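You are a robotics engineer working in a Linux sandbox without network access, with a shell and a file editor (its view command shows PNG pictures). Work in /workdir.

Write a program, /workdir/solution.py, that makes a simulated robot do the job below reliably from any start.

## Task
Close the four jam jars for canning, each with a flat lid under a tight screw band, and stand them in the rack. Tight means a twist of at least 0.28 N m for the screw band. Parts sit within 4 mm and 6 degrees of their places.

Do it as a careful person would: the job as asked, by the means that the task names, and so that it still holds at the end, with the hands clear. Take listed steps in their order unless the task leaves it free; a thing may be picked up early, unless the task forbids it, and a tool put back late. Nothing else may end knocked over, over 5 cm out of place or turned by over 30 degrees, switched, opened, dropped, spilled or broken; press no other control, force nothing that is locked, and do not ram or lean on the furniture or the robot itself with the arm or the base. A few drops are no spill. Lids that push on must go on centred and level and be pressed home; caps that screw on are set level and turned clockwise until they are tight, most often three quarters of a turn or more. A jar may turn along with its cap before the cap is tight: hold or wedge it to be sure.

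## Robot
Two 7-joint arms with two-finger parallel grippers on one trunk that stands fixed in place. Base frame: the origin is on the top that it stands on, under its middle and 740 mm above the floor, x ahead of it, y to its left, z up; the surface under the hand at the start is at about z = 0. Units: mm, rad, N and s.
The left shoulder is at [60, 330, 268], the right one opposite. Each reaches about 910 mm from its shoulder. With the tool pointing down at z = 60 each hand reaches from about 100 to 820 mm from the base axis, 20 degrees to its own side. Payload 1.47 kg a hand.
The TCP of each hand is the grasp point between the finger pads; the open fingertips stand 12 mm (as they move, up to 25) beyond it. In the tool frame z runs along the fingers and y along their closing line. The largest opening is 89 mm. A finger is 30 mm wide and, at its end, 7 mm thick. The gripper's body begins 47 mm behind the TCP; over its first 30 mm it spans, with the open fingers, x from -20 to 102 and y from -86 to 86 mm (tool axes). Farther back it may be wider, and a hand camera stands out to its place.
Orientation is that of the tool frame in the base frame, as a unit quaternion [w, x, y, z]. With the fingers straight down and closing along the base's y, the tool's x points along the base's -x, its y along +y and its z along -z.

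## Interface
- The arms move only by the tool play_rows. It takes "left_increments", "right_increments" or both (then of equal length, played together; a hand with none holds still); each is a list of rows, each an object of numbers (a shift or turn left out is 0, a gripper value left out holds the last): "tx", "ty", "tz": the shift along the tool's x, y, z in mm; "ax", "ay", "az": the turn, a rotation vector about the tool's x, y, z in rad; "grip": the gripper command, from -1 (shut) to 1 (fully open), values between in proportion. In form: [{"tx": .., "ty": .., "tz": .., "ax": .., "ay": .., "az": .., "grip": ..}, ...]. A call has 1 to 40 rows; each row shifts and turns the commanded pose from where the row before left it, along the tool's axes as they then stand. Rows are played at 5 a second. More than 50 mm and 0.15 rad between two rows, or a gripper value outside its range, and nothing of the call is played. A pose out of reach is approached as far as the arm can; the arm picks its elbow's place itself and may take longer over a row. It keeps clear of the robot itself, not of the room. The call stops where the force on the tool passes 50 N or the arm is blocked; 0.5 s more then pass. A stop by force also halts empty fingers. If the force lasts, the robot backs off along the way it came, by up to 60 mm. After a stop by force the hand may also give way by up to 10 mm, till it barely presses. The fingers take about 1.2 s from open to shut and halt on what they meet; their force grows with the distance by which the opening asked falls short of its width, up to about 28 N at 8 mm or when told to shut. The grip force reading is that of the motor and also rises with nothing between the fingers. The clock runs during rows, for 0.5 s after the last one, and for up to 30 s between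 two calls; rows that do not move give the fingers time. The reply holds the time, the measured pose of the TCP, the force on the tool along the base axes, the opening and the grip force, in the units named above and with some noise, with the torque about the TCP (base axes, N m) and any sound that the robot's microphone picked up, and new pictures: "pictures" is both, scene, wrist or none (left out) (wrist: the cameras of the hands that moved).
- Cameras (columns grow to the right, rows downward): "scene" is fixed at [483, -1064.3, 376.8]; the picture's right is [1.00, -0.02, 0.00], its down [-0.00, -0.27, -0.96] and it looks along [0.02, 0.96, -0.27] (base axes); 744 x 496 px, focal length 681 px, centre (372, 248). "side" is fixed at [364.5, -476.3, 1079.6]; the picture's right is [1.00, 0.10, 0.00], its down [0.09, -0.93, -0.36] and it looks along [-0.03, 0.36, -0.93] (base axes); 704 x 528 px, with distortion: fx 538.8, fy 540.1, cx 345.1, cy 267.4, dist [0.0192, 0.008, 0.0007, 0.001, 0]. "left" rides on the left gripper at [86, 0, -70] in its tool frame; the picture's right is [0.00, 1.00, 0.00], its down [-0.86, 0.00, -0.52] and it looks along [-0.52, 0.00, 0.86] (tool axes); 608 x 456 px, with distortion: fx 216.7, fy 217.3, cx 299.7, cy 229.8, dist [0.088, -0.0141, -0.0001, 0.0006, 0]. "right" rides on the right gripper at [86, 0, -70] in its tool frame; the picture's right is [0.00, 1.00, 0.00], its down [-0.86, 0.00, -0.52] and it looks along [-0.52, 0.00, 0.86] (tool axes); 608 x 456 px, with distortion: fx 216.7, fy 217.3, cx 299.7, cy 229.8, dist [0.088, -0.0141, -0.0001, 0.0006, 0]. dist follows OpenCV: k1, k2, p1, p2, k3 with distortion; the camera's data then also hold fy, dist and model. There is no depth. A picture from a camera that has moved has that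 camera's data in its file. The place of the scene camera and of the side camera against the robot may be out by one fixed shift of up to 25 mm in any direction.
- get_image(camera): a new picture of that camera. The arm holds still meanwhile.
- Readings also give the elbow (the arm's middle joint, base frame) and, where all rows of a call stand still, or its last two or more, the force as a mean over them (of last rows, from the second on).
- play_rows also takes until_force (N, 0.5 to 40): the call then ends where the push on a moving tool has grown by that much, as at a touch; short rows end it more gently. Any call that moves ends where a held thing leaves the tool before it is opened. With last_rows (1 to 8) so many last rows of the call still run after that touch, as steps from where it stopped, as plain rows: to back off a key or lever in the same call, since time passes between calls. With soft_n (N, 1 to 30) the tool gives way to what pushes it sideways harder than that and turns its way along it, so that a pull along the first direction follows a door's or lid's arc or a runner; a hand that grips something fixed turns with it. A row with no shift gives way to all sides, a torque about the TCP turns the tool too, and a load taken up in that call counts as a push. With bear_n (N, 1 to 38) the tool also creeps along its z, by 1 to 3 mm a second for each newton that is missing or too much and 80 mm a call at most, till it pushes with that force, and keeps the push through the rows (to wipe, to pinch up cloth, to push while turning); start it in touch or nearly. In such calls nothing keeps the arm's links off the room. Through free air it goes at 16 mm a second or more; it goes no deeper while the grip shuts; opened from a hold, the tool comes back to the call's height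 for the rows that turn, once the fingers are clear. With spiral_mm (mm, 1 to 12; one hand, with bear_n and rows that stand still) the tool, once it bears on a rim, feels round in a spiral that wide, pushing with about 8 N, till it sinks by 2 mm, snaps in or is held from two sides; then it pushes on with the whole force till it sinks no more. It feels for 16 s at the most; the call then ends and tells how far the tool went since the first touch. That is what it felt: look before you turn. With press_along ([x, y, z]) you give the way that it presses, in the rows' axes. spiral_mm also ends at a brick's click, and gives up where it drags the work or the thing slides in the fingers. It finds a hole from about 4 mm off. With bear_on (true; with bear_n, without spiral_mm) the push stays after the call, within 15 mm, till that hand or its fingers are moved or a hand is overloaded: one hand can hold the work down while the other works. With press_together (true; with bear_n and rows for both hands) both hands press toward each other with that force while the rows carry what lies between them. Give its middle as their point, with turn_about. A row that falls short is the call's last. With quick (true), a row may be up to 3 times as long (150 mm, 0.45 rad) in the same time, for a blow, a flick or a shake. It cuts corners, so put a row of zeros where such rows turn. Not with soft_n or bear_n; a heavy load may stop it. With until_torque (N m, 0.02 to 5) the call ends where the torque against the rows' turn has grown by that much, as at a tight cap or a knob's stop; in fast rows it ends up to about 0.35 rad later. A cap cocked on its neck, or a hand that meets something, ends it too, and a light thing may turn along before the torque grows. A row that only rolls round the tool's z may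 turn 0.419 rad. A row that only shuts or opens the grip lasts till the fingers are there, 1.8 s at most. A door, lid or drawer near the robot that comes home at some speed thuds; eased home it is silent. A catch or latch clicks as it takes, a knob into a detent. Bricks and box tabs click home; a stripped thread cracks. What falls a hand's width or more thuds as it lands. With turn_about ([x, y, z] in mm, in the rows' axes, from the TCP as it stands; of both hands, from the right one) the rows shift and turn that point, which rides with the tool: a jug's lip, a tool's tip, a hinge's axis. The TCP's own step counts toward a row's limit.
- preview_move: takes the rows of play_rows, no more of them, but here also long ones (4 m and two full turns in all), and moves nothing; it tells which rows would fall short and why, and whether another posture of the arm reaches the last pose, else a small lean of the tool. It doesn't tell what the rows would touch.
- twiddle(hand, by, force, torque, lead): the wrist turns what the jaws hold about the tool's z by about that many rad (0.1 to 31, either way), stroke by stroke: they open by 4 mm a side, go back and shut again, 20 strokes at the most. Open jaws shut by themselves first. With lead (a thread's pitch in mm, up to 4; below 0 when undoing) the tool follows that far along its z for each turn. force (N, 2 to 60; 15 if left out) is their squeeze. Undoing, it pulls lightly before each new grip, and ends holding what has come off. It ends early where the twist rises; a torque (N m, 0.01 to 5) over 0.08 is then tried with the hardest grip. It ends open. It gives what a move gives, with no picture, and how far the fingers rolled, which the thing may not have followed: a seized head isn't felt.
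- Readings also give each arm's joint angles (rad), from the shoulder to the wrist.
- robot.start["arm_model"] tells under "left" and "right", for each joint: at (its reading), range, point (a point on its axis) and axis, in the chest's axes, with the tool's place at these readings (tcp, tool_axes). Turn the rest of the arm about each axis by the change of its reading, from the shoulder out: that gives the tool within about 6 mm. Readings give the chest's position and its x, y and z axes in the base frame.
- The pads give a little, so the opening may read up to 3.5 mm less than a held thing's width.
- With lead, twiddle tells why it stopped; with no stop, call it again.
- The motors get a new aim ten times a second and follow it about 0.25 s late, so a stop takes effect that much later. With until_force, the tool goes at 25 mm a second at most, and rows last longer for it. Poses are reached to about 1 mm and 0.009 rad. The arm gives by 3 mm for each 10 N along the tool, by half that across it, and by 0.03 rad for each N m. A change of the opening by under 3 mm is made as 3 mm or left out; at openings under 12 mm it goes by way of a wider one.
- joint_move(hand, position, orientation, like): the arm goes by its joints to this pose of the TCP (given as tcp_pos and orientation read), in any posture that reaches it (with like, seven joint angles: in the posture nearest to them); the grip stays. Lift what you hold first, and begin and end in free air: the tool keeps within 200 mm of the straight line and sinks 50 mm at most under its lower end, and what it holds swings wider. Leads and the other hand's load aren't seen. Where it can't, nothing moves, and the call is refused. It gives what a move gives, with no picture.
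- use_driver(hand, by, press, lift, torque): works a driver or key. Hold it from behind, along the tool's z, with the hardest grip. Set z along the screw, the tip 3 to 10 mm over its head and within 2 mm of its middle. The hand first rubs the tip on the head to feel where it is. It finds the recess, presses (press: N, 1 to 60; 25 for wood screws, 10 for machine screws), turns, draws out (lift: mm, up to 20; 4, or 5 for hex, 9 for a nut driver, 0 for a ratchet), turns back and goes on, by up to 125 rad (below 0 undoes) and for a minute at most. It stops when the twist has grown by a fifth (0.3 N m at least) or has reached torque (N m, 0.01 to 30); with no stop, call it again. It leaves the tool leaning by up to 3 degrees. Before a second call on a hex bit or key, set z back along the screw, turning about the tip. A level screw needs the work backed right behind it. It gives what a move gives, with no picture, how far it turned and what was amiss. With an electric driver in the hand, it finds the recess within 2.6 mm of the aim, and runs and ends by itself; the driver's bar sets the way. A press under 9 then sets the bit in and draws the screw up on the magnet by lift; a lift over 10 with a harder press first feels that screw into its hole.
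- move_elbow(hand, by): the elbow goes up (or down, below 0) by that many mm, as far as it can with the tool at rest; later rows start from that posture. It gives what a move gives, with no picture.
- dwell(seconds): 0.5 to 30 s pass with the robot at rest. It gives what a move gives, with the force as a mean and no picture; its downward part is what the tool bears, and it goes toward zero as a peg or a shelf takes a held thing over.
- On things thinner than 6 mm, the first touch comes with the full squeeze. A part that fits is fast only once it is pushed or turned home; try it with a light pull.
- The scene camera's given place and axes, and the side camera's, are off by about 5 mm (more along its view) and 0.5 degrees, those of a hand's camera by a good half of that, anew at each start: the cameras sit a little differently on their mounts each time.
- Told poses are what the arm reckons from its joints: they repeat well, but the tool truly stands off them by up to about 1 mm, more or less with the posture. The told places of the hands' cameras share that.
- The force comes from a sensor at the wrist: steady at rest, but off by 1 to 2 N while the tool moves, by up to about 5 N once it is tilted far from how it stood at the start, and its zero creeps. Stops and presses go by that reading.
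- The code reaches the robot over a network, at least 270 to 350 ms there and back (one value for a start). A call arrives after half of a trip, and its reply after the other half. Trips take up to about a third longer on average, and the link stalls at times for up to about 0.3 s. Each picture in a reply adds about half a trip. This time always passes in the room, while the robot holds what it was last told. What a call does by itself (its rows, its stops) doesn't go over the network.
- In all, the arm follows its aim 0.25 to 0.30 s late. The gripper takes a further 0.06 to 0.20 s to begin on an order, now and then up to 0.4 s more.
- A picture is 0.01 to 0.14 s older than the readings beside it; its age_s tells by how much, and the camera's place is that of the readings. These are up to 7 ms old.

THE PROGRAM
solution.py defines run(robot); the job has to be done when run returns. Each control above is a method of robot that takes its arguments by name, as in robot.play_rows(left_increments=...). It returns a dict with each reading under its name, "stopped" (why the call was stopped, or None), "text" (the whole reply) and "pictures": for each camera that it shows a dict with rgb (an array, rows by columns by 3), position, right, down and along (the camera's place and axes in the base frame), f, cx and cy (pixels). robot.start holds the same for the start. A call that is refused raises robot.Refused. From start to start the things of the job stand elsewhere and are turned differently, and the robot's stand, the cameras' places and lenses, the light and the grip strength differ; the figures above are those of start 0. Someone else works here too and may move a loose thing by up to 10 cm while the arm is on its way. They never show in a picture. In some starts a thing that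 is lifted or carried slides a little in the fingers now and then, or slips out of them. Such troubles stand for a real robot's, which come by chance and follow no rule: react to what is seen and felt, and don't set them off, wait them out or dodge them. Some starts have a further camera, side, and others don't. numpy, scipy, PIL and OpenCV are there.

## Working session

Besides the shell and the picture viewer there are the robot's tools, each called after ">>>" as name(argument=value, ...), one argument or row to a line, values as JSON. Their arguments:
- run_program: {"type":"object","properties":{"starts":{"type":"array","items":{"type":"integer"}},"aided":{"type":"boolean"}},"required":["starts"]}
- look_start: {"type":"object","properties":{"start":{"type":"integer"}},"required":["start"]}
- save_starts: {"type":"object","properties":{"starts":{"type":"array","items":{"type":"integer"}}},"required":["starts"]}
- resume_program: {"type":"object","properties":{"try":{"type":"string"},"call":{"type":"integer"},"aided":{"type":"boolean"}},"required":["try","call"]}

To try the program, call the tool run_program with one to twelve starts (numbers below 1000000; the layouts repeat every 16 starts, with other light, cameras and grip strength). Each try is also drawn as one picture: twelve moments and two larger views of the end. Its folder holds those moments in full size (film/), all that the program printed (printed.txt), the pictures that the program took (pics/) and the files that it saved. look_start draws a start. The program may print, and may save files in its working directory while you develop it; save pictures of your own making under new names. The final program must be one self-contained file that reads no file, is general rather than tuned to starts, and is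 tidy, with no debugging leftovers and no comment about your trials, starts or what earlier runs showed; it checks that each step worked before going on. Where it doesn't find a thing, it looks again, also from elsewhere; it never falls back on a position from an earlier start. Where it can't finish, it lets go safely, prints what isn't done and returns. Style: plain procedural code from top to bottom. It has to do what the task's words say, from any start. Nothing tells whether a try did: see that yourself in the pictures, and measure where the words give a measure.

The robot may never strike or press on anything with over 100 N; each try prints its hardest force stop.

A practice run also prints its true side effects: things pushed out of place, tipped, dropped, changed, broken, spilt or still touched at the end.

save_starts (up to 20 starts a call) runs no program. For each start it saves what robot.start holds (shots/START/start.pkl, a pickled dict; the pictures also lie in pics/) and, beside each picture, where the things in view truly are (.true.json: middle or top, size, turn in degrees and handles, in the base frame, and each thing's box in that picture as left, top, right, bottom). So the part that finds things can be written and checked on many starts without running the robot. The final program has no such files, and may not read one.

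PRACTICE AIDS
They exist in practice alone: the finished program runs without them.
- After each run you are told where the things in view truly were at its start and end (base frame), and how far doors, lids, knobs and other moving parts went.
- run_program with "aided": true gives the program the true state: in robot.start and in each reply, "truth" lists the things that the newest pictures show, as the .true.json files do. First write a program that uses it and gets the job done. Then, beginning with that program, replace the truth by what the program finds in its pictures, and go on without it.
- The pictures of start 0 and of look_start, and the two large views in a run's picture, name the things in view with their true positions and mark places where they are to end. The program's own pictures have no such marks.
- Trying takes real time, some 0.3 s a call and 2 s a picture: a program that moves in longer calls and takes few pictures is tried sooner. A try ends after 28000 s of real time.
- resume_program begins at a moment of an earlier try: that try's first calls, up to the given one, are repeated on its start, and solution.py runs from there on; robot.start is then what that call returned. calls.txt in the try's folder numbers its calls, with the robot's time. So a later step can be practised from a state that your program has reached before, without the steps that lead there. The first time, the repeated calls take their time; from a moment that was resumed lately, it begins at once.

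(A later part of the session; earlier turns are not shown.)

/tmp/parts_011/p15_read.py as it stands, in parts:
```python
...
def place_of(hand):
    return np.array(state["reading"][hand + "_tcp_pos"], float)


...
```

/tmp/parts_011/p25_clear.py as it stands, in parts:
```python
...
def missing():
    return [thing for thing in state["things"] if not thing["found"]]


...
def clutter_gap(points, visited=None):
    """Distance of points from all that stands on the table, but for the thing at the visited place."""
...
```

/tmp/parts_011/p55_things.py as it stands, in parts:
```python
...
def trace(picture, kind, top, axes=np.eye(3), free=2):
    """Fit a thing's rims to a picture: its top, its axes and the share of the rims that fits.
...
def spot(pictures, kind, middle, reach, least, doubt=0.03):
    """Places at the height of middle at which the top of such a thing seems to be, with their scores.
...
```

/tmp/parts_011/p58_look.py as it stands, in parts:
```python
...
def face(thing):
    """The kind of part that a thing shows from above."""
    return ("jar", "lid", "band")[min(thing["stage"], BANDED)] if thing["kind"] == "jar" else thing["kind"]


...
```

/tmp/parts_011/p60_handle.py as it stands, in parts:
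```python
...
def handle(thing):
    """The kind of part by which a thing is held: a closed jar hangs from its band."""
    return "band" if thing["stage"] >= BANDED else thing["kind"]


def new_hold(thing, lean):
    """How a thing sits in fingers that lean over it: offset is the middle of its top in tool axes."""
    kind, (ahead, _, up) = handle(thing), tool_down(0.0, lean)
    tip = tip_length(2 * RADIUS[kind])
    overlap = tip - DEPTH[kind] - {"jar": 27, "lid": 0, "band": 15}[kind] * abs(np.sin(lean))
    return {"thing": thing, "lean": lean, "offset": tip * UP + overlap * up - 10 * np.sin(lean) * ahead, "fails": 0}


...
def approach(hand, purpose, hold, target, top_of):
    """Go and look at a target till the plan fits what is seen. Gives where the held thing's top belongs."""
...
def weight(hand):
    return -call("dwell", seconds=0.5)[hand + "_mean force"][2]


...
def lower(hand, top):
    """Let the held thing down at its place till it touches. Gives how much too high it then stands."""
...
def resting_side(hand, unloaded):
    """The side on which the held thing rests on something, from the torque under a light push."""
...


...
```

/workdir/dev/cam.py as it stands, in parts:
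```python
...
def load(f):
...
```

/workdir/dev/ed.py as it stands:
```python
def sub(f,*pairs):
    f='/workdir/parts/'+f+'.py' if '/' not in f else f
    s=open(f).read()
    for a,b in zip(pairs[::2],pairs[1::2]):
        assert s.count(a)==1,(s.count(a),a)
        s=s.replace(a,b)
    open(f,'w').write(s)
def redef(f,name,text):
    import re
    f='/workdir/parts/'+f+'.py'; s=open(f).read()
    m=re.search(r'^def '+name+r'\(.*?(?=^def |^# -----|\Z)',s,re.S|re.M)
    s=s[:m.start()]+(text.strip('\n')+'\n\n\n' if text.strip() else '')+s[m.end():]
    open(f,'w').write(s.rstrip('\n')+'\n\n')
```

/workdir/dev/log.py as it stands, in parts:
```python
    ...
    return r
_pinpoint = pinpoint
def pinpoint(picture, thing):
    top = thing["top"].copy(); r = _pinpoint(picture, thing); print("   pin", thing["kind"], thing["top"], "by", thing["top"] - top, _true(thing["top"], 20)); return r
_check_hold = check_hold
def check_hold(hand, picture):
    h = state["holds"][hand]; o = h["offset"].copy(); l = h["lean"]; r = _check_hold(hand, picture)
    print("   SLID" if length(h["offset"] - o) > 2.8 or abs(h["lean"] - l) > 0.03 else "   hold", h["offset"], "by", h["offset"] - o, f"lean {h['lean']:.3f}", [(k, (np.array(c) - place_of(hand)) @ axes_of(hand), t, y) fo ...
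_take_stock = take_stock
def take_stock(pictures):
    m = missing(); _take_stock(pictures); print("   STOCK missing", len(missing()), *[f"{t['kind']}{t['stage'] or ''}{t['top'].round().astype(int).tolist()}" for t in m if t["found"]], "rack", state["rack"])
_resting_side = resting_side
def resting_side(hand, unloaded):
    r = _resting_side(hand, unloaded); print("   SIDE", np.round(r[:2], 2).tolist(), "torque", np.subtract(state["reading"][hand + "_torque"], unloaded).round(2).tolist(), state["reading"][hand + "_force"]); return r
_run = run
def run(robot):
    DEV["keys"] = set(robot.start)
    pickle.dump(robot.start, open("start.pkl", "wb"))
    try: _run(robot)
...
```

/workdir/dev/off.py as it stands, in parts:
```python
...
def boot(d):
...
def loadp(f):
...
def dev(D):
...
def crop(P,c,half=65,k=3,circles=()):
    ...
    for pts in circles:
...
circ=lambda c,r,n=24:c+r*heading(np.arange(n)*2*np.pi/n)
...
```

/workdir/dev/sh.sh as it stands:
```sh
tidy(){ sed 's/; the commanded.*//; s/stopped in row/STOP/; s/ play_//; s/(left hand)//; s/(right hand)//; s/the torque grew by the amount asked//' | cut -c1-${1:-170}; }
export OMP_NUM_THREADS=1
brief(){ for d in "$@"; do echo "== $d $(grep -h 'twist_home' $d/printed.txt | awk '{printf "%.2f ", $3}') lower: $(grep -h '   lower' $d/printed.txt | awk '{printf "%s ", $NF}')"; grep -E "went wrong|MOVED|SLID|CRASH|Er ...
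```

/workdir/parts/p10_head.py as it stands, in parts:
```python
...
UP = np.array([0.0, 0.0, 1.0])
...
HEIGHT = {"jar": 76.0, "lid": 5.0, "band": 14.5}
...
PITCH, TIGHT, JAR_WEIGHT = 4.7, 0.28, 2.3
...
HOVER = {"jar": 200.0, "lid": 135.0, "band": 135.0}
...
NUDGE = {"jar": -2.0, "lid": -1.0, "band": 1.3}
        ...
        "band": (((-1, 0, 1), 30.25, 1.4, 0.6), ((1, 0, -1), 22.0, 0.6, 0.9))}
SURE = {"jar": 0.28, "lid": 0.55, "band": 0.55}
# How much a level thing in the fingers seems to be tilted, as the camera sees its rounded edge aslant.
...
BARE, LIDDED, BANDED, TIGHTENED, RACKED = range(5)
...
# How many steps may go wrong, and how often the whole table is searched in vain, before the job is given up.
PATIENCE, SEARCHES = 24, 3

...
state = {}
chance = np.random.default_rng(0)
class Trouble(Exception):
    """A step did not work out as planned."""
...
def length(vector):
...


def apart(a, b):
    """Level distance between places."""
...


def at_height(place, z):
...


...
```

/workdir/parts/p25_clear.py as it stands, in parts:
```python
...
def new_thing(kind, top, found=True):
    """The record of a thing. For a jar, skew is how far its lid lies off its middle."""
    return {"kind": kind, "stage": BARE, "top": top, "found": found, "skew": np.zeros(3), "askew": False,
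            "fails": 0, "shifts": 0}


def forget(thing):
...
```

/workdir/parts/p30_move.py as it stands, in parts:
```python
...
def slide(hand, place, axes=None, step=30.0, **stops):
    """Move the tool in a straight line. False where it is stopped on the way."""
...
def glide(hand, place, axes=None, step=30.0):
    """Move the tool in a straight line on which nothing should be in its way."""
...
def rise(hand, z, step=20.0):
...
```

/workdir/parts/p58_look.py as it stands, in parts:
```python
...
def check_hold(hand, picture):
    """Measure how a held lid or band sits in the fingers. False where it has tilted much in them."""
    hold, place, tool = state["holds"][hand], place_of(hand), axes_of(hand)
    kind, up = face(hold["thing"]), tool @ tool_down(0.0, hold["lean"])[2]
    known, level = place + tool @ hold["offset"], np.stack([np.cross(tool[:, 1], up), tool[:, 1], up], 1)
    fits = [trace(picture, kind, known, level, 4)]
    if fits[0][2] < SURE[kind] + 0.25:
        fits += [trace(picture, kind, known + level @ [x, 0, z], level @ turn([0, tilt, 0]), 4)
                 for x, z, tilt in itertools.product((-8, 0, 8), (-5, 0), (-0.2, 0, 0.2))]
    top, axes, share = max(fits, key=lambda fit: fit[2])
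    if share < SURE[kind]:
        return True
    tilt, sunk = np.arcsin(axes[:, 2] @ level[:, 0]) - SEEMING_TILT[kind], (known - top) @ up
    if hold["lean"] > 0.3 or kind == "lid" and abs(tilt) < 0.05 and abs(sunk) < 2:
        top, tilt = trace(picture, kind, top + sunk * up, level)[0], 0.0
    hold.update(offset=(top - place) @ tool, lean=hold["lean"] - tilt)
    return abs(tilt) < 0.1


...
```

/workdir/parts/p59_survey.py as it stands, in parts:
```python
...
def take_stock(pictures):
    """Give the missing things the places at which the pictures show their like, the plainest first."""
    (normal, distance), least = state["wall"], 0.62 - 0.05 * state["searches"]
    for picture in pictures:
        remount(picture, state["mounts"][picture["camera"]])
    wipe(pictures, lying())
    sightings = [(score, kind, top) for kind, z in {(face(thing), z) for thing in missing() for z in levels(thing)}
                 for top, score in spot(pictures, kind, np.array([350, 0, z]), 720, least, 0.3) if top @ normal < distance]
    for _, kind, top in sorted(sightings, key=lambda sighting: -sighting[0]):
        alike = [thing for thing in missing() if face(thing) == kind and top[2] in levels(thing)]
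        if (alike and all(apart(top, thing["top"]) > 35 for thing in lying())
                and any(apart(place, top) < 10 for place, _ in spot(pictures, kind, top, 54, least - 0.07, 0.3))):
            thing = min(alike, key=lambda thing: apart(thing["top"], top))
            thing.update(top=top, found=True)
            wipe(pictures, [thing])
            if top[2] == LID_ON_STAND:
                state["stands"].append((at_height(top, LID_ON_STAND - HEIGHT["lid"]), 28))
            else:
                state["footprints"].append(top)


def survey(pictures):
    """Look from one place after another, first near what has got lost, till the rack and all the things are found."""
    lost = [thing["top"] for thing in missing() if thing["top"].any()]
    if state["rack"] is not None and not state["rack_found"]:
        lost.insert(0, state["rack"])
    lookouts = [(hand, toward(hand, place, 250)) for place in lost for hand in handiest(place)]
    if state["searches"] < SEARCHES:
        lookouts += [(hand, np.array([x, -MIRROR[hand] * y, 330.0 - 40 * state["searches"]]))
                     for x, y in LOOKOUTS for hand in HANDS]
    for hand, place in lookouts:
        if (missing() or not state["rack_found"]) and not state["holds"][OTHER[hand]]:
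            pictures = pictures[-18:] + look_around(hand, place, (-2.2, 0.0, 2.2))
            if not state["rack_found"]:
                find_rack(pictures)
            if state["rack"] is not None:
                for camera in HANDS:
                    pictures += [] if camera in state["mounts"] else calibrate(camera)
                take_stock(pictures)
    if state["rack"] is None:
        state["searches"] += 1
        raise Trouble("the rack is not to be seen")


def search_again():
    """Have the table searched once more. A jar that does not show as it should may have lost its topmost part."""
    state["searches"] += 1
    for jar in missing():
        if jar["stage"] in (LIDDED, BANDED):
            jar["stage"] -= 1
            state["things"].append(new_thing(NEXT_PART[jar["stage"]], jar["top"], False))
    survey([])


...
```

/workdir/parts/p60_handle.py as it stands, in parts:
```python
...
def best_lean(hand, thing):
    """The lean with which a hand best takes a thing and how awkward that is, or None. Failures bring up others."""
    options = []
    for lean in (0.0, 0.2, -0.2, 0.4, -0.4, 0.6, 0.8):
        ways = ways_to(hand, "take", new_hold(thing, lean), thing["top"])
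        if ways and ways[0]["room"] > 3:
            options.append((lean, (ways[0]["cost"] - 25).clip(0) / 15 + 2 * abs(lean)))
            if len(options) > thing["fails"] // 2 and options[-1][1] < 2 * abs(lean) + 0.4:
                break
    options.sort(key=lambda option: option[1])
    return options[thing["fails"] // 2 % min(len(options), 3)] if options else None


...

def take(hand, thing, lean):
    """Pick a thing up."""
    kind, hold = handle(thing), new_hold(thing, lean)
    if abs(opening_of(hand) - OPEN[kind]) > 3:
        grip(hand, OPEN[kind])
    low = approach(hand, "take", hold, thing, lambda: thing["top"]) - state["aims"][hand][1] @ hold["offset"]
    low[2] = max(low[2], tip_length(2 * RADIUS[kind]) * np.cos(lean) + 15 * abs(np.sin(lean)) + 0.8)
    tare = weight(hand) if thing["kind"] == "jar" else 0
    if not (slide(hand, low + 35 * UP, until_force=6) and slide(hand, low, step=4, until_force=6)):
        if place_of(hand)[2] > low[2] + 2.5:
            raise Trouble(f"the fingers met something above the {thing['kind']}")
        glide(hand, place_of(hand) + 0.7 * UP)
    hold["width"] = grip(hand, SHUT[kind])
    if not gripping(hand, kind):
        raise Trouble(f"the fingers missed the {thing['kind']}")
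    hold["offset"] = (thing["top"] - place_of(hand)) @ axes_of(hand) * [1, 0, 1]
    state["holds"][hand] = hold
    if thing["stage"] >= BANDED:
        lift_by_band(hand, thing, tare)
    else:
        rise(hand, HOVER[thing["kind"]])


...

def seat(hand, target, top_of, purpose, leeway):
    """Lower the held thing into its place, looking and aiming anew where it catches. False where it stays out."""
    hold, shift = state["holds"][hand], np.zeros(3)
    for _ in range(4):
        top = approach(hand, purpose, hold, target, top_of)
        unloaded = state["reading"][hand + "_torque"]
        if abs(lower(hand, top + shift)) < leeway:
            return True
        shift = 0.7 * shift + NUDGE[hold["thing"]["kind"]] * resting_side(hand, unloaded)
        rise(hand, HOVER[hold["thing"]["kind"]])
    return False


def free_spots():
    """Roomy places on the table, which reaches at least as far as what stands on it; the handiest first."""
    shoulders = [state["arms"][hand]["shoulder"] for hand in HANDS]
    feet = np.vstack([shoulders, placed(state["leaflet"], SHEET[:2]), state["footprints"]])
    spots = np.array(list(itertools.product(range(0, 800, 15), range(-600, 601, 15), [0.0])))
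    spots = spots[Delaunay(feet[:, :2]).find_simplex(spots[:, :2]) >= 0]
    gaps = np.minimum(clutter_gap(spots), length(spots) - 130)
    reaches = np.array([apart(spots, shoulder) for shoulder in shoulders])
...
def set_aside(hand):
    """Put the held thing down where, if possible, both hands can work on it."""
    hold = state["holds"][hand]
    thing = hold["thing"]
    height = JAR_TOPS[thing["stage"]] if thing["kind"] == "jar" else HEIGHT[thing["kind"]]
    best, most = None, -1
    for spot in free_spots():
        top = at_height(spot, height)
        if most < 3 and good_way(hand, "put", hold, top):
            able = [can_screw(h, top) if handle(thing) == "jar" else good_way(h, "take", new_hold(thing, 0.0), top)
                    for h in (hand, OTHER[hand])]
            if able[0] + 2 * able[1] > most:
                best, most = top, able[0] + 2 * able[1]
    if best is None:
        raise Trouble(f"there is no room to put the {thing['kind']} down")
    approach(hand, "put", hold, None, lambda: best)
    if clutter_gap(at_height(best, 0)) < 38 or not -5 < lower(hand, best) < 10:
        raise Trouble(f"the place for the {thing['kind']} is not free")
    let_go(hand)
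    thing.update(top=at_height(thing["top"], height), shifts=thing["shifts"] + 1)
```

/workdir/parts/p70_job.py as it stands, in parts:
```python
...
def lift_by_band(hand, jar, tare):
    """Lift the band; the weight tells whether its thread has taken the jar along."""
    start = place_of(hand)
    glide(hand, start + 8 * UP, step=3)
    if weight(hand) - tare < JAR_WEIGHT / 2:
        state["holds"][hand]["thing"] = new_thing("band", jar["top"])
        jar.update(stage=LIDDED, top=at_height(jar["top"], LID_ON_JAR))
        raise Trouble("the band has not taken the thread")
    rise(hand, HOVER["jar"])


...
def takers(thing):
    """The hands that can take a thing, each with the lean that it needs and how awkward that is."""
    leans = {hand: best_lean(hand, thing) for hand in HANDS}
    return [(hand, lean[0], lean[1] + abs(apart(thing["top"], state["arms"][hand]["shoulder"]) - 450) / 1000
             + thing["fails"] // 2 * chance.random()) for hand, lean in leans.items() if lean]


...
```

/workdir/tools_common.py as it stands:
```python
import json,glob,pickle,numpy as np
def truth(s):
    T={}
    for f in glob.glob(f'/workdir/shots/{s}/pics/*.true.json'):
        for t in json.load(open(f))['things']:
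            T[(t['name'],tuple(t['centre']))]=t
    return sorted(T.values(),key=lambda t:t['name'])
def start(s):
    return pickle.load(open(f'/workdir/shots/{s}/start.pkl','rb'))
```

```bash
cd /workdir && source dev/sh.sh; f=runs/013_start67/printed.txt; n=$(grep -n "TAKE right lid\[ 149" $f | head -1 | cut -d: -f1); sed -n "$n,$((n+105))p" $f | grep -vE "dwell|joint" | tidy 130; f=runs/013_start77/printed.txt;  grep -B7 -A12 -E "85.5\] -> 4.2" $f | tidy 130
```

```text
TAKE right lid[ 149. -498.    5.] 0.2 (real 4943)
  [844] r grip0.57 t=1754.3 p=[235.5, -477.6, 420.5] yaw=-40 F=[0.26, 0.16, -0.68] Tz=-0.02 w=69.8  
  [853] picture p303 right
   pin lid [ 147.9 -500.     5. ] by [-1.1 -2.   0. ] []
  [854] r x3 force6 t=1773.6 p=[149.5, -498.7, 60.5] yaw=-118 F=[0.4, -0.1, -0.8] Tz=-0.05 w=69.8  
  [855] r x9 force6 t=1777.1 p=[148.9, -497.4, 25.3] yaw=-118 F=[0.4, -0.1, -0.8] Tz=-0.05 w=69.8  
  [856] r grip0.12 t=1779.3 p=[148.2, -497.1, 26.2] yaw=-117 F=[0.03, 0.6, 2.65] Tz=-0.03 w=50.0 STOP 1 : the held thing left the 
TROUBLE in take the fingers missed the lid
A step went wrong: the fingers missed the lid
MAKE_SAFE (real 4971)
  [858] r grip0.71 t=1782.4 p=[148.4, -497.0, 26.2] yaw=-118 F=[0.2, 0.15, -0.71] Tz=-0.04 w=76.0  
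  [859] r x18 t=1786.9 p=[148.2, -495.9, 201.2] yaw=-118 F=[0.2, 0.1, -0.8] Tz=-0.05 w=76.0  
SURVEY 0 (real 4980)
TAKE left lid[116. -42.  25.] 0.0 (real 4981)
  [860] l grip0.57 t=1789.0 p=[289.7, 330.5, 420.1] yaw=-0 F=[-0.7, -0.76, 0.31] Tz=0.04 w=69.5  
  [869] picture p304 left
   pin lid [115.  -41.6  25. ] by [-1.   0.4  0. ] []
  [870] l x2 force6 t=1806.8 p=[115.2, -41.6, 76.6] yaw=-165 F=[-0.7, -0.6, 0.3] Tz=0.04 w=69.5  
  [871] l x9 force6 t=1809.5 p=[115.7, -41.5, 41.6] yaw=-164 F=[-0.5, -0.7, 0.4] Tz=0.04 w=69.5  
  [872] l grip0.12 t=1811.2 p=[115.6, -41.5, 41.9] yaw=-164 F=[-0.56, -0.71, 0.53] Tz=0.04 w=52.9  
  [873] l x5 t=1813.2 p=[115.1, -41.9, 135.4] yaw=-164 F=[-0.8, -0.8, 0.3] Tz=0.04 w=52.9  
PUT_LID left jar[218. 114.  76.] (real 5012)
  [876] picture p305 left
   hold [ 0.  -1.  16.9] by [-0.5 -1.  -0. ] lean 0.000 []
   pin jar [217.2 112.   76. ] by [-0.8 -2.   0. ] []
  [877] l x4 t=1817.8 p=[216.5, 112.4, 134.6] yaw=-123 F=[-0.7, -0.7, 0.2] Tz=0.04 w=52.9  
  [878] l x7 force4 t=1820.1 p=[216.8, 112.2, 104.1] yaw=-123 F=[-0.9, -0.8, 0.5] Tz=0.04 w=52.9  
  [879] l x11 force3.5 t=1823.0 p=[216.8, 112.1, 95.3] yaw=-123 F=[-0.5, -0.8, 0.8] Tz=0.04 w=52.9 STOP 9 : F
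   lower [217.2 112.   78.3] -> 0.1
  [880] l grip0.57 t=1824.9 p=[216.7, 112.2, 95.3] yaw=-123 F=[-0.55, -0.75, 0.37] Tz=0.04 w=69.5  
  [881] l x3 t=1826.4 p=[216.1, 112.9, 153.8] yaw=-123 F=[-0.6, -0.6, 0.2] Tz=0.04 w=69.5  
  [882] picture p306 left
   pin jar [216.  109.7  81.8] by [-1.2 -2.4  3.5] []
TROUBLE in put_lid the lid lies off centre
A step went wrong: the lid lies off centre
MAKE_SAFE (real 5033)
  [884] l x5 t=1830.3 p=[216.5, 112.5, 200.3] yaw=-123 F=[-0.4, -0.7, 0.2] Tz=0.03 w=69.5  
SURVEY 0 (real 5036)
LIFT_LID right jar[216.  109.7  81.8] 0.0 (real 5037)
TAKE right lid[216.  109.7  81.8] 0.0 (real 5037)
  [885] r grip0.57 t=1832.0 p=[236.0, -478.5, 420.5] yaw=-40 F=[0.17, 0.15, -0.78] Tz=-0.02 w=69.8  
  [890] picture p307 right
TROUBLE in take the lid is not where it was
TROUBLE in lift_lid the lid is not where it was
A step went wrong: the lid is not where it was
MAKE_SAFE (real 5049)
  [892] r x7 t=1845.4 p=[215.7, 109.4, 200.0] yaw=70 F=[0.2, 0.3, -0.9] Tz=-0.01 w=69.8  
SURVEY 0 (real 5053)
TAKE right lid[ 147.9 -500.     5. ] 0.2 (real 5053)
  [900] picture p308 right
   pin lid [ 146.8 -497.2    5. ] by [-1.1  2.7  0. ] []
  [901] r x3 force6 t=1862.4 p=[148.2, -495.5, 60.6] yaw=-118 F=[0.3, 0.0, -0.5] Tz=-0.03 w=69.8  
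  [902] r x9 force6 t=1865.1 p=[148.9, -495.1, 25.3] yaw=-118 F=[0.2, 0.1, -0.6] Tz=-0.03 w=69.8  
  [903] r grip0.12 t=1866.7 p=[148.8, -494.7, 25.5] yaw=-118 F=[0.18, 0.08, -0.45] Tz=-0.03 w=52.6  
  [904] r x6 t=1868.8 p=[148.3, -493.9, 135.6] yaw=-118 F=[0.1, 0.2, -0.9] Tz=-0.03 w=52.6  
PUT_LID right jar[225.3 -74.9  76. ] (real 5081)
  [913] picture p309 right
   hold [-1.5 -0.1 20.6] by [-0.6 -0.1 -0.1] lean 0.200 []
   pin jar [226.5 -75.2  76. ] by [ 1.1 -0.3  0. ] []
  [914] r x4 t=1883.1 p=[229.3, -75.2, 133.6] yaw=-178 F=[0.1, 0.2, -0.8] Tz=-0.01 w=52.6  
  [915] r x6 force4 t=1885.3 p=[229.6, -75.3, 107.5] yaw=-178 F=[-0.2, 0.2, -0.8] Tz=0.0 w=52.6  
  [916] r x11 force3.5 t=1888.1 p=[229.1, -74.9, 99.1] yaw=-178 F=[-0.2, 0.4, -0.4] Tz=-0.01 w=52.6 STOP 9 : F
   lower [226.5 -75.2  78.3] -> 0.3
  [917] r grip0.57 t=1889.8 p=[229.1, -75.0, 99.0] yaw=-178 F=[-0.04, 0.16, -0.58] Tz=-0.01 w=69.8  
  [918] r x3 t=1891.3 p=[228.9, -75.7, 153.3] yaw=-178 F=[0.4, 0.1, -0.7] Tz=0.0 w=69.8  
  [919] picture p310 right
   pin jar [224.8 -74.6  81.2] by [-1.6  0.6  2.9] []
TROUBLE in put_lid the lid lies off centre
A step went wrong: the lid lies off centre
MAKE_SAFE (real 5119)
  [921] r x5 t=1895.2 p=[229.2, -75.7, 200.4] yaw=-178 F=[0.2, 0.1, -0.8] Tz=0.0 w=69.8  
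  [257] l joint t=581.7 p=[517.1, 164.2, 134.9] yaw=110 F=[-1.2, 1.0, 0.5] Tz=0.02 w=60.5  
  [259] picture p042 left
   hold [ 0.4 -0.9  7.9] by [ 0.5 -0.9 -0.5] lean -0.009 []
   pin jar [501.1 211.1  78.3] by [0.5 0.2 0. ] []
  [260] l x4 t=584.8 p=[501.7, 211.3, 135.4] yaw=109 F=[-0.8, 1.3, 0.5] Tz=0.01 w=60.5  
  [261] l x7 force4 t=587.3 p=[501.8, 211.0, 102.8] yaw=109 F=[-0.6, 1.0, 0.2] Tz=0.0 w=60.5  
  [262] l x11 force3.5 t=589.5 p=[502.0, 211.0, 97.6] yaw=109 F=[-0.9, 1.1, 0.6] Tz=0.01 w=60.5 STOP 7 : F
   lower [500.6 211.   85.5] -> 4.2
  [263] l x1 t=590.8 p=[502.0, 211.0, 97.5] yaw=109 F=[-1.5, 1.1, 2.6] Tz=0.0 w=60.5  
   SIDE [-0.98, -0.17] torque [-0.03, 0.17, -0.02] [-1.5, 1.1, 2.6]
  [264] l x2 t=592.2 p=[501.0, 211.3, 135.3] yaw=109 F=[-0.8, 1.0, 0.1] Tz=0.0 w=60.5  
  [265] l joint t=593.7 p=[518.7, 163.5, 134.9] yaw=109 F=[-0.5, 1.3, -0.1] Tz=0.01 w=60.5  
  [267] picture p043 left
   hold [ 1.1 -0.8  8.1] by [0.7 0.1 0.2] lean -0.009 []
   pin jar [500.9 210.9  78.3] by [-0.2 -0.2  0. ] []
  [268] l x4 t=596.8 p=[500.2, 209.7, 135.3] yaw=109 F=[-0.8, 1.2, -0.1] Tz=0.01 w=60.5  
  [269] l x7 force4 t=599.1 p=[500.7, 209.8, 102.9] yaw=109 F=[-0.8, 1.4, 0.5] Tz=0.01 w=60.5  
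  [270] l x11 force3.5 t=601.7 p=[500.0, 209.1, 94.0] yaw=109 F=[-0.8, 1.2, 0.5] Tz=0.02 w=60.5 STOP 8 : F
   lower [499.2 210.5  85.5] -> 0.4
  [271] l x1 t=602.8 p=[500.1, 208.8, 94.0] yaw=109 F=[-3.0, 1.7, 4.6] Tz=-0.01 w=60.5  
```

```bash
cd /workdir/dev && cat mont.py | head -20; cat > /tmp/v.py <<'EOF'
from off import *
boot(pickle.load(open('/workdir/runs/013_start67/start.pkl','rb')))
ims=[]
for n,c in (('p306',[217.2,112,78.3]),('p307',[217.2,112,78.3]),('p310',[226.5,-75.2,78.3])):
    D=loadp(f'/workdir/runs/013_start67/{n}.pkl'); state.update(D['state']); P=dev(D); c=np.array(c)
    a=trace(P,'lid',c); b=trace(P,'lid',a[0],free=5); print(n,a[0],a[2],b[0],b[1][:,2],b[2],spot([P],'lid',c,60,.5))
    ims+=[crop(P,c,60,4,[circ(a[0],26.55)])]
cv2.imwrite('/workdir/view/m.png',np.hstack(ims)[...,::-1])
EOF
PYTHONPATH=. python /tmp/v.py
```

```text
import sys
from PIL import Image, ImageDraw
def mont(files,out,cols=3,scale=1.0,crop=None):
    ims=[]
    for f in files:
        im=Image.open(f).convert('RGB') if isinstance(f,str) else Image.fromarray(f)
        if crop: im=im.crop(crop)
        im=im.resize((int(im.width*scale),int(im.height*scale)),Image.LANCZOS)
        if isinstance(f,str): ImageDraw.Draw(im).text((3,3),f.split('/')[-1],fill=(0,255,255))
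        ims.append(im)
    w=max(i.width for i in ims);h=max(i.height for i in ims)
    W=Image.new('RGB',(w*min(cols,len(ims)),h*((len(ims)+cols-1)//cols)))
    for k,i in enumerate(ims): W.paste(i,((k%cols)*w,(k//cols)*h))
    W.save(out)
if __name__=='__main__':
    mont(sys.argv[3:],'/workdir/view/m.png',int(sys.argv[1]),float(sys.argv[2]))Traceback (most recent call last):
  File "/tmp/v.py", line 1, in <module>
    from off import *
  File "/workdir/dev/off.py", line 3, in <module>
    for f in sorted(glob.glob('/workdir/parts/p*.py')): exec(compile(open(f).read(),f,'exec'))
                                                        ~~~~^^^^^^^^^^^^^^^^^^^^^^^^^^^^^^^^^^
  File "/workdir/parts/p10_head.py", line 10, in <module>
    import cv2
ModuleNotFoundError: No module named 'cv2'
```

View /workdir/view/m.png

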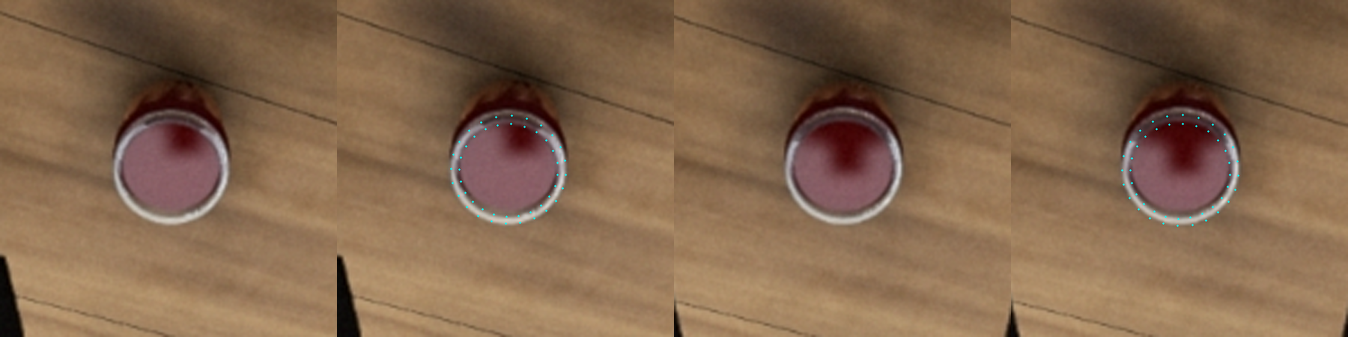

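```bash
cd /workdir/dev && cp /tmp/v.py ./_v.py && python _v.py
```

```text
p306 [216.6  111.11  78.3 ] 0.6962025316455697 [216.01 109.63  81.83] [0.02 0.01 1.  ] 0.8987341772151899 [(array([217.2, 112. ,  78.3]), np.float64(0.9952730536460875))]
p307 [216.93 112.16  78.3 ] 1.0 [216.99 112.28  78.54] [-0. -0.  1.] 1.0 [(array([217.2, 112. ,  78.3]), np.float64(0.9996628761291504))]
p310 [225.69 -74.79  78.3 ] 0.759493670886076 [224.82 -74.65  81.19] [ 0.   -0.04  1.  ] 1.0 [(array([226.5, -75.2,  78.3]), np.float64(0.9989271759986879))]
```

View /workdir/view/m.png

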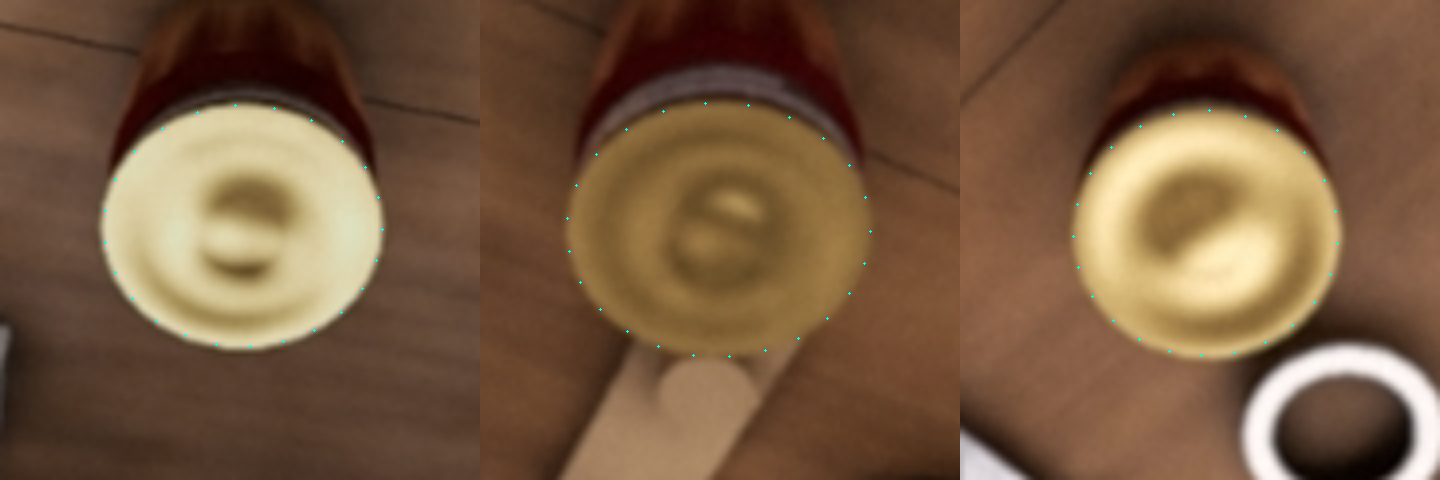

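```bash
cd /workdir && source dev/sh.sh; cat > /tmp/a.py <<'EOF'
import re,glob,numpy as np
rows=[]
for f in sorted(glob.glob('/workdir/runs/01[13]_*/printed.txt')):
    ctx=None;last=None
    for l in open(f):
        if re.match(r'[A-Z_]+ ',l): ctx=l.split()[0]; last=None
        m=re.match(r'   (hold|SLID) \[(.*?)\] by \[(.*?)\] lean (\S+)',l)
        if m:
            last=(np.array(m[2].split(),float),np.array(m[3].split(),float),float(m[4]))
            if ctx=='TIGHTEN' and abs(last[1][2])>1.5: print(f[14:25],ctx,last)
        m=re.match(r'   lower .*-> (\S+)',l)
        if m and last: rows.append((ctx,f[14:25],*last,float(m[1])))
for c in ('PUT_LID','RUN_BAND_DOWN','STOW'):
    R=[r for r in rows if r[0]==c]; dz=np.array([r[3][2] for r in R]); lo=np.array([r[5] for r in R]); dx=np.array([r[3][0] for r in R])
    print(c,len(R),'dz %.2f+-%.2f dx %.2f+-%.2f lower %.2f+-%.2f corr(dz,lower) %.2f corr(dx,dz) %.2f'%(dz.mean(),dz.std(),dx.mean(),dx.std(),lo.mean(),lo.std(),np.corrcoef(dz,lo)[0,1],np.corrcoef(dx,dz)[0,1]))
    for r in R:
        if abs(r[3][2])>1.2 or abs(r[3][0])>1.8 or abs(r[5])>2.2: print('   ',*r[1:])
EOF
python /tmp/a.py
```

```text
011_start55 TIGHTEN (array([-0.6,  0.5,  4.1]), array([-0.9,  0.3, -3.4]), -0.001)
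013_start70 TIGHTEN (array([ 1.3, -0.3,  6.4]), array([ 0.5,  1.2, -1.6]), -0.0)
013_start75 TIGHTEN (array([-0.3,  0.9,  7. ]), array([ 1.1,  0.5, -1.6]), 0.001)
PUT_LID 71 dz 0.09+-0.52 dx -0.26+-0.82 lower 1.01+-1.09 corr(dz,lower) -0.33 corr(dx,dz) -0.33
    011_start56 [-1.8 -0.5 16.8] [-1.8 -0.5  0. ] 0.0 2.3
    011_start58 [-1.1  0.8 17.1] [-1.1  0.8 -0. ] 0.0 2.4
    011_start59 [-2.9 -1.  17.2] [-3.1 -1.  -0. ] 0.0 -0.2
    011_start59 [-1.6 -0.  18.2] [-2. -0.  0.] 0.0 0.2
    011_start60 [ 0.6  1.  17.1] [ 0.2  1.  -0. ] 0.0 2.9
    011_start60 [-0.5  1.5 16.9] [-0.3  1.5  0. ] 0.0 2.5
    011_start60 [-0.8  0.4 16.8] [-0.6  0.4  0. ] 0.0 2.7
    011_start60 [-0.7  0.8 17.2] [-0.9  0.8 -0. ] 0.0 2.3
    013_start64 [ 0.3  0.3 16.7] [ 0.1  0.3 -0. ] 0.0 2.6
    013_start67 [-1.1 -0.2 20.9] [-1.4 -0.2  3.4] -0.008 -0.5
    013_start68 [-2.4 -0.4 19.7] [-2.4 -0.4  2.9] 0.021 -1.9
    013_start70 [ 1.2  0.4 15.4] [-0.3  0.4  0.1] -0.4 3.4
    013_start75 [-1.  -2.3 17.3] [-0.8 -2.3  0. ] 0.0 3.1
    013_start77 [-1.8  0.1 16.9] [-1.7  0.1  0. ] 0.0 2.4
RUN_BAND_DOWN 68 dz -0.41+-0.77 dx -0.44+-0.87 lower 0.44+-0.83 corr(dz,lower) -0.23 corr(dx,dz) -0.06
    011_start49 [-0.6 -0.7  2.3] [-0.3 -0.7 -6. ] -0.009 0.7
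    011_start49 [-2.3  0.   8. ] [-2.3  0.   0. ] 0.004 0.3
    011_start55 [0.3 0.2 7.5] [ 0.4  0.2 -0.7] 0.006 -2.5
    011_start60 [-1.8  1.6  7.5] [-1.3  1.6 -1.3] -0.003 1.0
    013_start66 [-1.8  0.6  7.3] [-2.   0.6 -1.1] -0.008 1.3
    013_start67 [-2.3 -0.7  8.2] [-2.1 -0.7 -0.1] 0.008 3.2
    013_start68 [ 0.4 -0.7  7.3] [ 0.5 -0.7 -1.4] -0.003 1.7
    013_start77 [ 0.4 -0.9  7.9] [ 0.5 -0.9 -0.5] -0.009 4.2
STOW 66 dz -0.02+-0.67 dx 0.40+-1.20 lower 0.62+-0.53 corr(dz,lower) -0.74 corr(dx,dz) -0.39
    011_start49 [-2.1  0.5  9.8] [-2.1  0.5  1.3] -0.006 0.4
    011_start49 [-2.4  0.1  8.7] [-2.4  0.1  0.2] -0.011 0.3
    011_start55 [ 0.6 -0.9  7.2] [ 2.  -1.  -0.7] 0.011 0.8
    011_start56 [ 1.6 -0.7  6.8] [ 1.3 -1.4 -1.8] -0.002 1.6
    011_start56 [-3.8 -0.3  8.5] [-2.2 -0.3  0.3] 0.008 1.2
    011_start57 [ 0.6 -0.2  7. ] [ 0.8 -0.5 -1.3] -0.007 1.1
    011_start62 [-2.1  0.9  9.5] [-2.1  0.9  1. ] 0.005 -0.1
    011_start62 [1.  0.2 8.1] [ 2.4 -0.1  0. ] -0.007 0.6
    011_start62 [-3.8  1.5  9.2] [-3.8  1.5  0.7] -0.005 0.6
    011_start63 [0.2 0.6 8.9] [-0.1  0.2  1.5] -0.002 -0.3
    013_start64 [0.6 0.3 7.4] [ 2.1  0.  -0.7] 0.003 1.0
    013_start64 [ 1.1 -0.8  8.1] [ 2.  -1.3 -0.2] -0.013 0.7
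    013_start66 [0.5 0.2 8.6] [ 2.1 -0.6  0.1] -0.003 0.2
    013_start68 [ 0.6 -0.   7.7] [ 1.9  0.5 -0.5] -0.01 0.6
```

```bash
cd /workdir/dev && source sh.sh; cat > t_gamma.py <<'EOF'
import off; from off import *
out={}
for run in sorted(glob.glob('/workdir/runs/01[13]_start*')):
    if not os.path.exists(run+'/start.pkl'): continue
    boot(pickle.load(open(run+'/start.pkl','rb')))
    for f in sorted(glob.glob(run+'/p[0-9]*.pkl')):
        D=pickle.load(open(f,'rb'))
        if D['ctx'] not in ('take','put_lid','run_band_down') or not isinstance(D['target'],dict): continue
        D=loadp(f); state.update(D['state']); t=D['target']; kind=face(t)
        if t['top'][2] not in (25,78.3,14.5,76): continue
        P=dev(D); T=P['tones']
        for g in (1,1.6,2.2):
            P['tones']=T**g
            a=trace(P,kind,t['top']); b=trace(P,kind,a[0],free=3)
            if a[2]>0.25: out.setdefault((kind,t['top'][2],g),[]).append((b[0][2]-a[0][2],a[2],b[2]))
for k in sorted(out):
    v=np.array(out[k]); print(k,len(v),'dz %.2f +- %.2f max %.1f min %.1f'%(v[:,0].mean(),v[:,0].std(),v[:,0].max(),v[:,0].min()),'share',np.percentile(v[:,1],[0,5,50]),np.percentile(v[:,2],[0,5,50]))
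EOF
time python t_gamma.py
```

```text
('band', np.float64(14.5), 1) 104 dz 0.57 +- 0.44 max 2.0 min -0.5 share [0.83 0.92 0.99] [0.81 0.9  0.99]
('band', np.float64(14.5), 1.6) 104 dz -0.27 +- 0.69 max 1.0 min -2.4 share [0.68 0.81 0.99] [0.59 0.74 0.99]
('band', np.float64(14.5), 2.2) 104 dz -1.60 +- 0.95 max 0.7 min -3.5 share [0.53 0.58 0.71] [0.5  0.53 0.68]
('jar', np.float64(76.0), 1) 85 dz 2.59 +- 1.26 max 7.3 min 1.0 share [0.35 0.56 0.66] [0.61 0.7  0.82]
('jar', np.float64(76.0), 1.6) 84 dz 2.23 +- 1.33 max 7.8 min 0.0 share [0.34 0.54 0.62] [0.51 0.56 0.68]
('jar', np.float64(76.0), 2.2) 84 dz 1.56 +- 1.45 max 5.8 min -1.3 share [0.34 0.5  0.59] [0.49 0.52 0.62]
('lid', np.float64(25.0), 1) 69 dz 0.85 +- 1.15 max 3.7 min -1.2 share [0.58 0.71 0.94] [0.66 0.74 0.95]
('lid', np.float64(25.0), 1.6) 69 dz -2.56 +- 0.64 max -1.1 min -4.3 share [0.54 0.62 0.86] [0.91 0.93 1.  ]
('lid', np.float64(25.0), 2.2) 69 dz -3.73 +- 0.55 max -2.5 min -5.3 share [0.46 0.56 0.65] [0.82 0.97 1.  ]
('lid', np.float64(78.3), 1) 145 dz 0.19 +- 0.69 max 3.5 min -1.9 share [0.62 0.82 1.  ] [0.68 0.86 1.  ]
('lid', np.float64(78.3), 1.6) 145 dz -1.17 +- 0.87 max 0.1 min -3.6 share [0.53 0.72 0.99] [0.77 0.94 1.  ]
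('lid', np.float64(78.3), 2.2) 145 dz -1.98 +- 1.64 max 0.4 min -10.3 share [0.44 0.57 0.8 ] [0.68 0.91 1.  ]
real	0m34.308s
user	0m31.518s
sys	0m0.704s
```

```bash
cd /workdir && source dev/sh.sh; cat > /tmp/e6.py <<'EOF'
import sys; sys.path.insert(0,'/workdir/dev')
from ed import *
sub('p10_head','SURE = {"jar": 0.28,','SURE = {"jar": 0.4,')
redef('p58_look','pinpoint','''
def pinpoint(picture, thing):
    """Measure the place of a thing from close by. False where it lies well off the place known so far."""
    kind, known = face(thing), thing["top"]
    marks = [place for place, _ in spot([picture], kind, known, 60, 0.55) if apart(place, known) < 28]
    top, _, share = max((trace(picture, kind, guess) for guess in [known] + marks), key=lambda fit: fit[2])
    if kind != "jar":
        other, _, other_share = trace(picture, kind, top, free=5)
        if abs(other[2] - top[2]) > (7 if kind == "lid" else 2) and other_share > max(share + 0.1, 0.7):
            top, share = at_height(other, max(other[2], HEIGHT[kind])), other_share
    if share < SURE[kind] - 0.15 * any(apart(place, top) < 5 for place in marks):
        thing["found"] = False
        raise Trouble(f"the {thing['kind']} is not where it was")
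    thing["top"] = top
    return length(top - known) < 8
''')
sub('p58_look','abs(tilt) < 0.05 and abs(sunk) < 2:','abs(tilt) < 0.05 and abs(sunk) < 3.2:')
sub('p25_clear','''    """The record of a thing. For a jar, skew is how far its lid lies off its middle."""
''','''    """The record of a thing. For a jar, skew is how far its lid lies off its middle.

    It counts the steps with it that failed, the tries in a row to take it, and how often it was set aside.
    """
''','''"fails": 0, "shifts": 0}''','''"fails": 0, "tries": 0, "shifts": 0}''')
sub('p60_handle','''len(options) > thing["fails"] // 2 and''','''len(options) > thing["tries"] // 2 and''',
'''options[thing["fails"] // 2 % min''','''options[thing["tries"] // 2 % min''',
'''    kind, hold = handle(thing), new_hold(thing, lean)
''','''    kind, hold = handle(thing), new_hold(thing, lean)
    thing["tries"] += 1
''','''    state["holds"][hand] = hold
    if thing["stage"] >= BANDED:''','''    state["holds"][hand], thing["tries"] = hold, 0
    if thing["stage"] >= BANDED:''',
'''    if clutter_gap(at_height(best, 0)) < 38 or not -5 < lower(hand, best) < 10:
''','''    if clutter_gap(at_height(best, 0)) < 38 or lower(hand, best) > 10:
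        state["stands"].append((at_height(best, HEIGHT["band"]), 20))
''')
redef('p60_handle','seat','''
def seat(hand, target, top_of, purpose, leeway):
    """Lower the held thing into its place, looking and aiming anew where it catches. False where it stays out.

    A band that seems to stand too high but lifts its jar has found the thread after all.
    """
    hold, shift = state["holds"][hand], np.zeros(3)
    for _ in range(4):
        top = approach(hand, purpose, hold, target, top_of)
        tare, unloaded = weight(hand), state["reading"][hand + "_torque"]
        if abs(lower(hand, top + shift)) < leeway:
            return True
        shift = 0.7 * shift + NUDGE[hold["thing"]["kind"]] * resting_side(hand, unloaded)
        if lifts_jar(hand, tare):
            slide(hand, place_of(hand) - 20 * UP, step=1.5, until_force=3.5)
            hold["offset"][2] = place_of(hand)[2] - top[2]
            return True
        rise(hand, HOVER[hold["thing"]["kind"]])
    return False
''')
sub('p60_handle','''def take(hand, thing, lean):''','''def lifts_jar(hand, tare):
    """Raise the hand a little and tell by the weight whether a jar comes along."""
    glide(hand, place_of(hand) + 8 * UP, step=3)
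    return weight(hand) - tare > JAR_WEIGHT / 2


def take(hand, thing, lean):''')
sub('p70_job','''    start = place_of(hand)
    glide(hand, start + 8 * UP, step=3)
    if weight(hand) - tare < JAR_WEIGHT / 2:
''','''    if not lifts_jar(hand, tare):
''','''+ thing["fails"] // 2 * chance.random())''','''+ thing["tries"] // 2 * chance.random())''')
sub('p59_survey','''    if state["rack"] is None:
        state["searches"] += 1
        raise''','''    state["searches"] = state["searches"] + 1 if missing() or not state["rack_found"] else 0
    if state["rack"] is None:
        raise''','''    state["searches"] += 1
    for jar in missing():''','''    for jar in missing():''',
'''0.62 - 0.05 * state["searches"]''','''0.62 - 0.05 * min(state["searches"], SEARCHES)''')
sub('p10_head','PATIENCE, SEARCHES = 24, 3','PATIENCE, SEARCHES = 24, 4')
EOF
python /tmp/e6.py; grep -n "searches" parts/*; for s in 66 70 77; do f=runs/013_start$s/printed.txt; grep -B9 -A12 "^TROUBLE in take" $f | grep -vE "dwell" | tidy 125; echo; done | head -70
```

```text
parts/p59_survey.py:92:    (normal, distance), least = state["wall"], 0.62 - 0.05 * min(state["searches"], SEARCHES)
parts/p59_survey.py:117:    if state["searches"] < SEARCHES:
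parts/p59_survey.py:118:        lookouts += [(hand, np.array([x, -MIRROR[hand] * y, 330.0 - 40 * state["searches"]]))
parts/p59_survey.py:129:    state["searches"] = state["searches"] + 1 if missing() or not state["rack_found"] else 0
parts/p90_run.py:36:        elif missing() and state["searches"] < SEARCHES:
parts/p90_run.py:69:                 leaflet=None, wall=None, rack=None, rack_found=False, searches=0, jar=None, busy=None)
   pin jar [750.  345.   78.3] by [-0.6 -0.2  0. ] []
TAKE left band[401.  198.   14.5] 0.0 (real 1045)
  [235] l grip0.71 t=522.1 p=[751.3, 346.2, 154.4] yaw=1 F=[0.3, -0.27, -0.36] Tz=0.01 w=75.7  
  [236] l joint t=525.2 p=[400.6, 198.3, 135.7] yaw=21 F=[0.0, -0.3, -0.3] Tz=0.02 w=75.7  
  [238] picture p039 left
   pin band [401.8 199.3  14.5] by [0.8 1.3 0. ] []
  [239] l x3 force6 t=530.6 p=[401.7, 199.6, 58.6] yaw=21 F=[-0.1, -0.4, -0.4] Tz=0.02 w=75.7  
  [240] l x9 force6 t=533.3 p=[401.9, 199.7, 23.6] yaw=21 F=[0.0, -0.2, -0.4] Tz=0.03 w=75.7  
  [241] l grip-1.00 t=535.6 p=[402.6, 198.9, 24.2] yaw=20 F=[-0.56, -0.09, 2.35] Tz=0.03 w=0.0  
TROUBLE in take the fingers missed the band
A step went wrong: the fingers missed the band
MAKE_SAFE (real 1062)
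  [243] l grip0.71 t=539.1 p=[401.9, 199.3, 22.8] yaw=20 F=[-0.03, -0.57, 1.47] Tz=0.03 w=75.7  
  [244] l x18 t=543.8 p=[401.6, 199.7, 199.4] yaw=20 F=[0.0, -0.1, -0.6] Tz=0.03 w=75.7  
SURVEY 0 (real 1069)
TAKE left band[401.8 199.3  14.5] 0.0 (real 1070)
  [245] l joint t=546.3 p=[402.0, 199.6, 135.0] yaw=20 F=[-0.1, -0.2, -0.3] Tz=0.02 w=75.7  
  [247] picture p040 left
   pin band [478.6 161.8  14.5] by [-0. -0.  0.] []
   MOVED band [401.8 199.3  14.5] [478.6 161.8  14.5] []
   NOTCALM

TAKE right jar[ -91. -195.   76.] 0.2 (real 119)
  [52] r grip0.71 t=97.6 p=[230.2, -140.2, 330.3] yaw=-78 F=[0.37, 0.05, -0.1] Tz=0.0 w=75.8  
  [53] r joint t=100.1 p=[-93.2, -194.1, 199.8] yaw=-28 F=[0.5, 0.2, -0.1] Tz=-0.01 w=75.8  
  [55] picture p021 right
   pin jar [ -94.7 -195.8   76. ] by [-3.7 -0.8  0. ] []
  [57] r x4 force6 t=107.8 p=[-96.5, -194.8, 90.0] yaw=-28 F=[0.4, 0.0, -0.2] Tz=-0.01 w=75.8  
  [58] r x9 force6 t=110.4 p=[-97.0, -194.4, 55.0] yaw=-28 F=[0.7, 0.0, -0.1] Tz=-0.02 w=75.8  
  [59] r grip-1.00 t=112.5 p=[-97.0, -194.4, 55.0] yaw=-28 F=[0.66, -0.06, -0.06] Tz=-0.02 w=0.0  
TROUBLE in take the fingers missed the jar
A step went wrong: the fingers missed the jar
MAKE_SAFE (real 139)
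  [61] r grip0.71 t=115.8 p=[-97.0, -194.4, 54.9] yaw=-28 F=[0.67, -0.12, -0.05] Tz=-0.01 w=75.8  
  [62] r x15 t=119.7 p=[-96.7, -194.7, 200.6] yaw=-28 F=[0.4, 0.2, 0.1] Tz=-0.02 w=75.8  
SURVEY 0 (real 146)
TAKE right jar[ -94.7 -195.8   76. ] 0.2 (real 148)
  [63] r joint t=122.5 p=[-96.7, -194.8, 200.4] yaw=-27 F=[0.6, 0.0, -0.2] Tz=-0.03 w=75.8  {'QERR': [-0.09, -0.02, 0.08, -0.
  [65] picture p022 right
   pin jar [ -15.4 -206.2   76. ] by [-0. -0.  0.] []
   MOVED jar [ -94.7 -195.8   76. ] [ -15.4 -206.2   76. ] []
   NOTCALM

  [337] r joint t=756.9 p=[446.8, -0.0, 381.0] yaw=-125 F=[0.2, -0.1, 1.4] Tz=0.04 w=76.0  
  [338] r joint t=758.4 p=[337.9, 41.2, 298.6] yaw=-116 F=[-0.2, -0.1, 1.0] Tz=0.0 w=76.0  
  [339] r joint t=759.9 p=[217.3, 33.3, 230.3] yaw=-106 F=[-0.2, 0.1, 1.0] Tz=-0.01 w=76.0  
  [340] r joint t=762.4 p=[25.0, -123.9, 135.1] yaw=-38 F=[0.0, 0.0, 0.4] Tz=0.0 w=76.0  
  [342] picture p050 right
   pin band [  21.4 -123.8   14.5] by [-1.6 -0.8  0. ] []
  [343] r x3 force6 t=767.4 p=[23.2, -124.9, 60.3] yaw=-38 F=[-0.1, 0.1, 0.6] Tz=0.0 w=76.0  
  [344] r x9 force6 t=770.3 p=[23.4, -124.3, 25.4] yaw=-38 F=[0.0, 0.1, 0.6] Tz=0.01 w=76.0  
  [345] r grip-1.00 t=773.0 p=[24.9, -125.3, 26.9] yaw=-38 F=[0.1, -0.2, 5.97] Tz=0.02 w=0.0 STOP 1 : the held thing left the
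TROUBLE in take the fingers missed the band
A step went wrong: the fingers missed the band
MAKE_SAFE (real 1527)
  [347] r grip0.71 t=776.7 p=[25.2, -125.5, 26.8] yaw=-38 F=[-0.3, 0.01, 1.46] Tz=0.0 w=76.3  
  [348] r x18 t=781.3 p=[25.1, -125.3, 200.1] yaw=-38 F=[0.0, 0.2, 0.5] Tz=0.0 w=76.3  
SURVEY 0 (real 1537)
TAKE right band[  21.4 -123.8   14.5] 0.4 (real 1537)
  [349] r joint t=785.9 p=[135.6, -124.9, 184.8] yaw=156 F=[0.0, 0.1, 0.4] Tz=0.01 w=76.3  {'QERR': [-0.09, 0.0, 0.08, 0.0, 0
  [350] r joint t=787.3 p=[25.7, -125.0, 135.5] yaw=156 F=[-0.1, 0.1, 0.8] Tz=0.01 w=76.3  
  [352] picture p051 right
   pin band [ -22.2 -189.9   14.5] by [0. 0. 0.] []
   MOVED band [  21.4 -123.8   14.5] [ -22.2 -189.9   14.5] []
```

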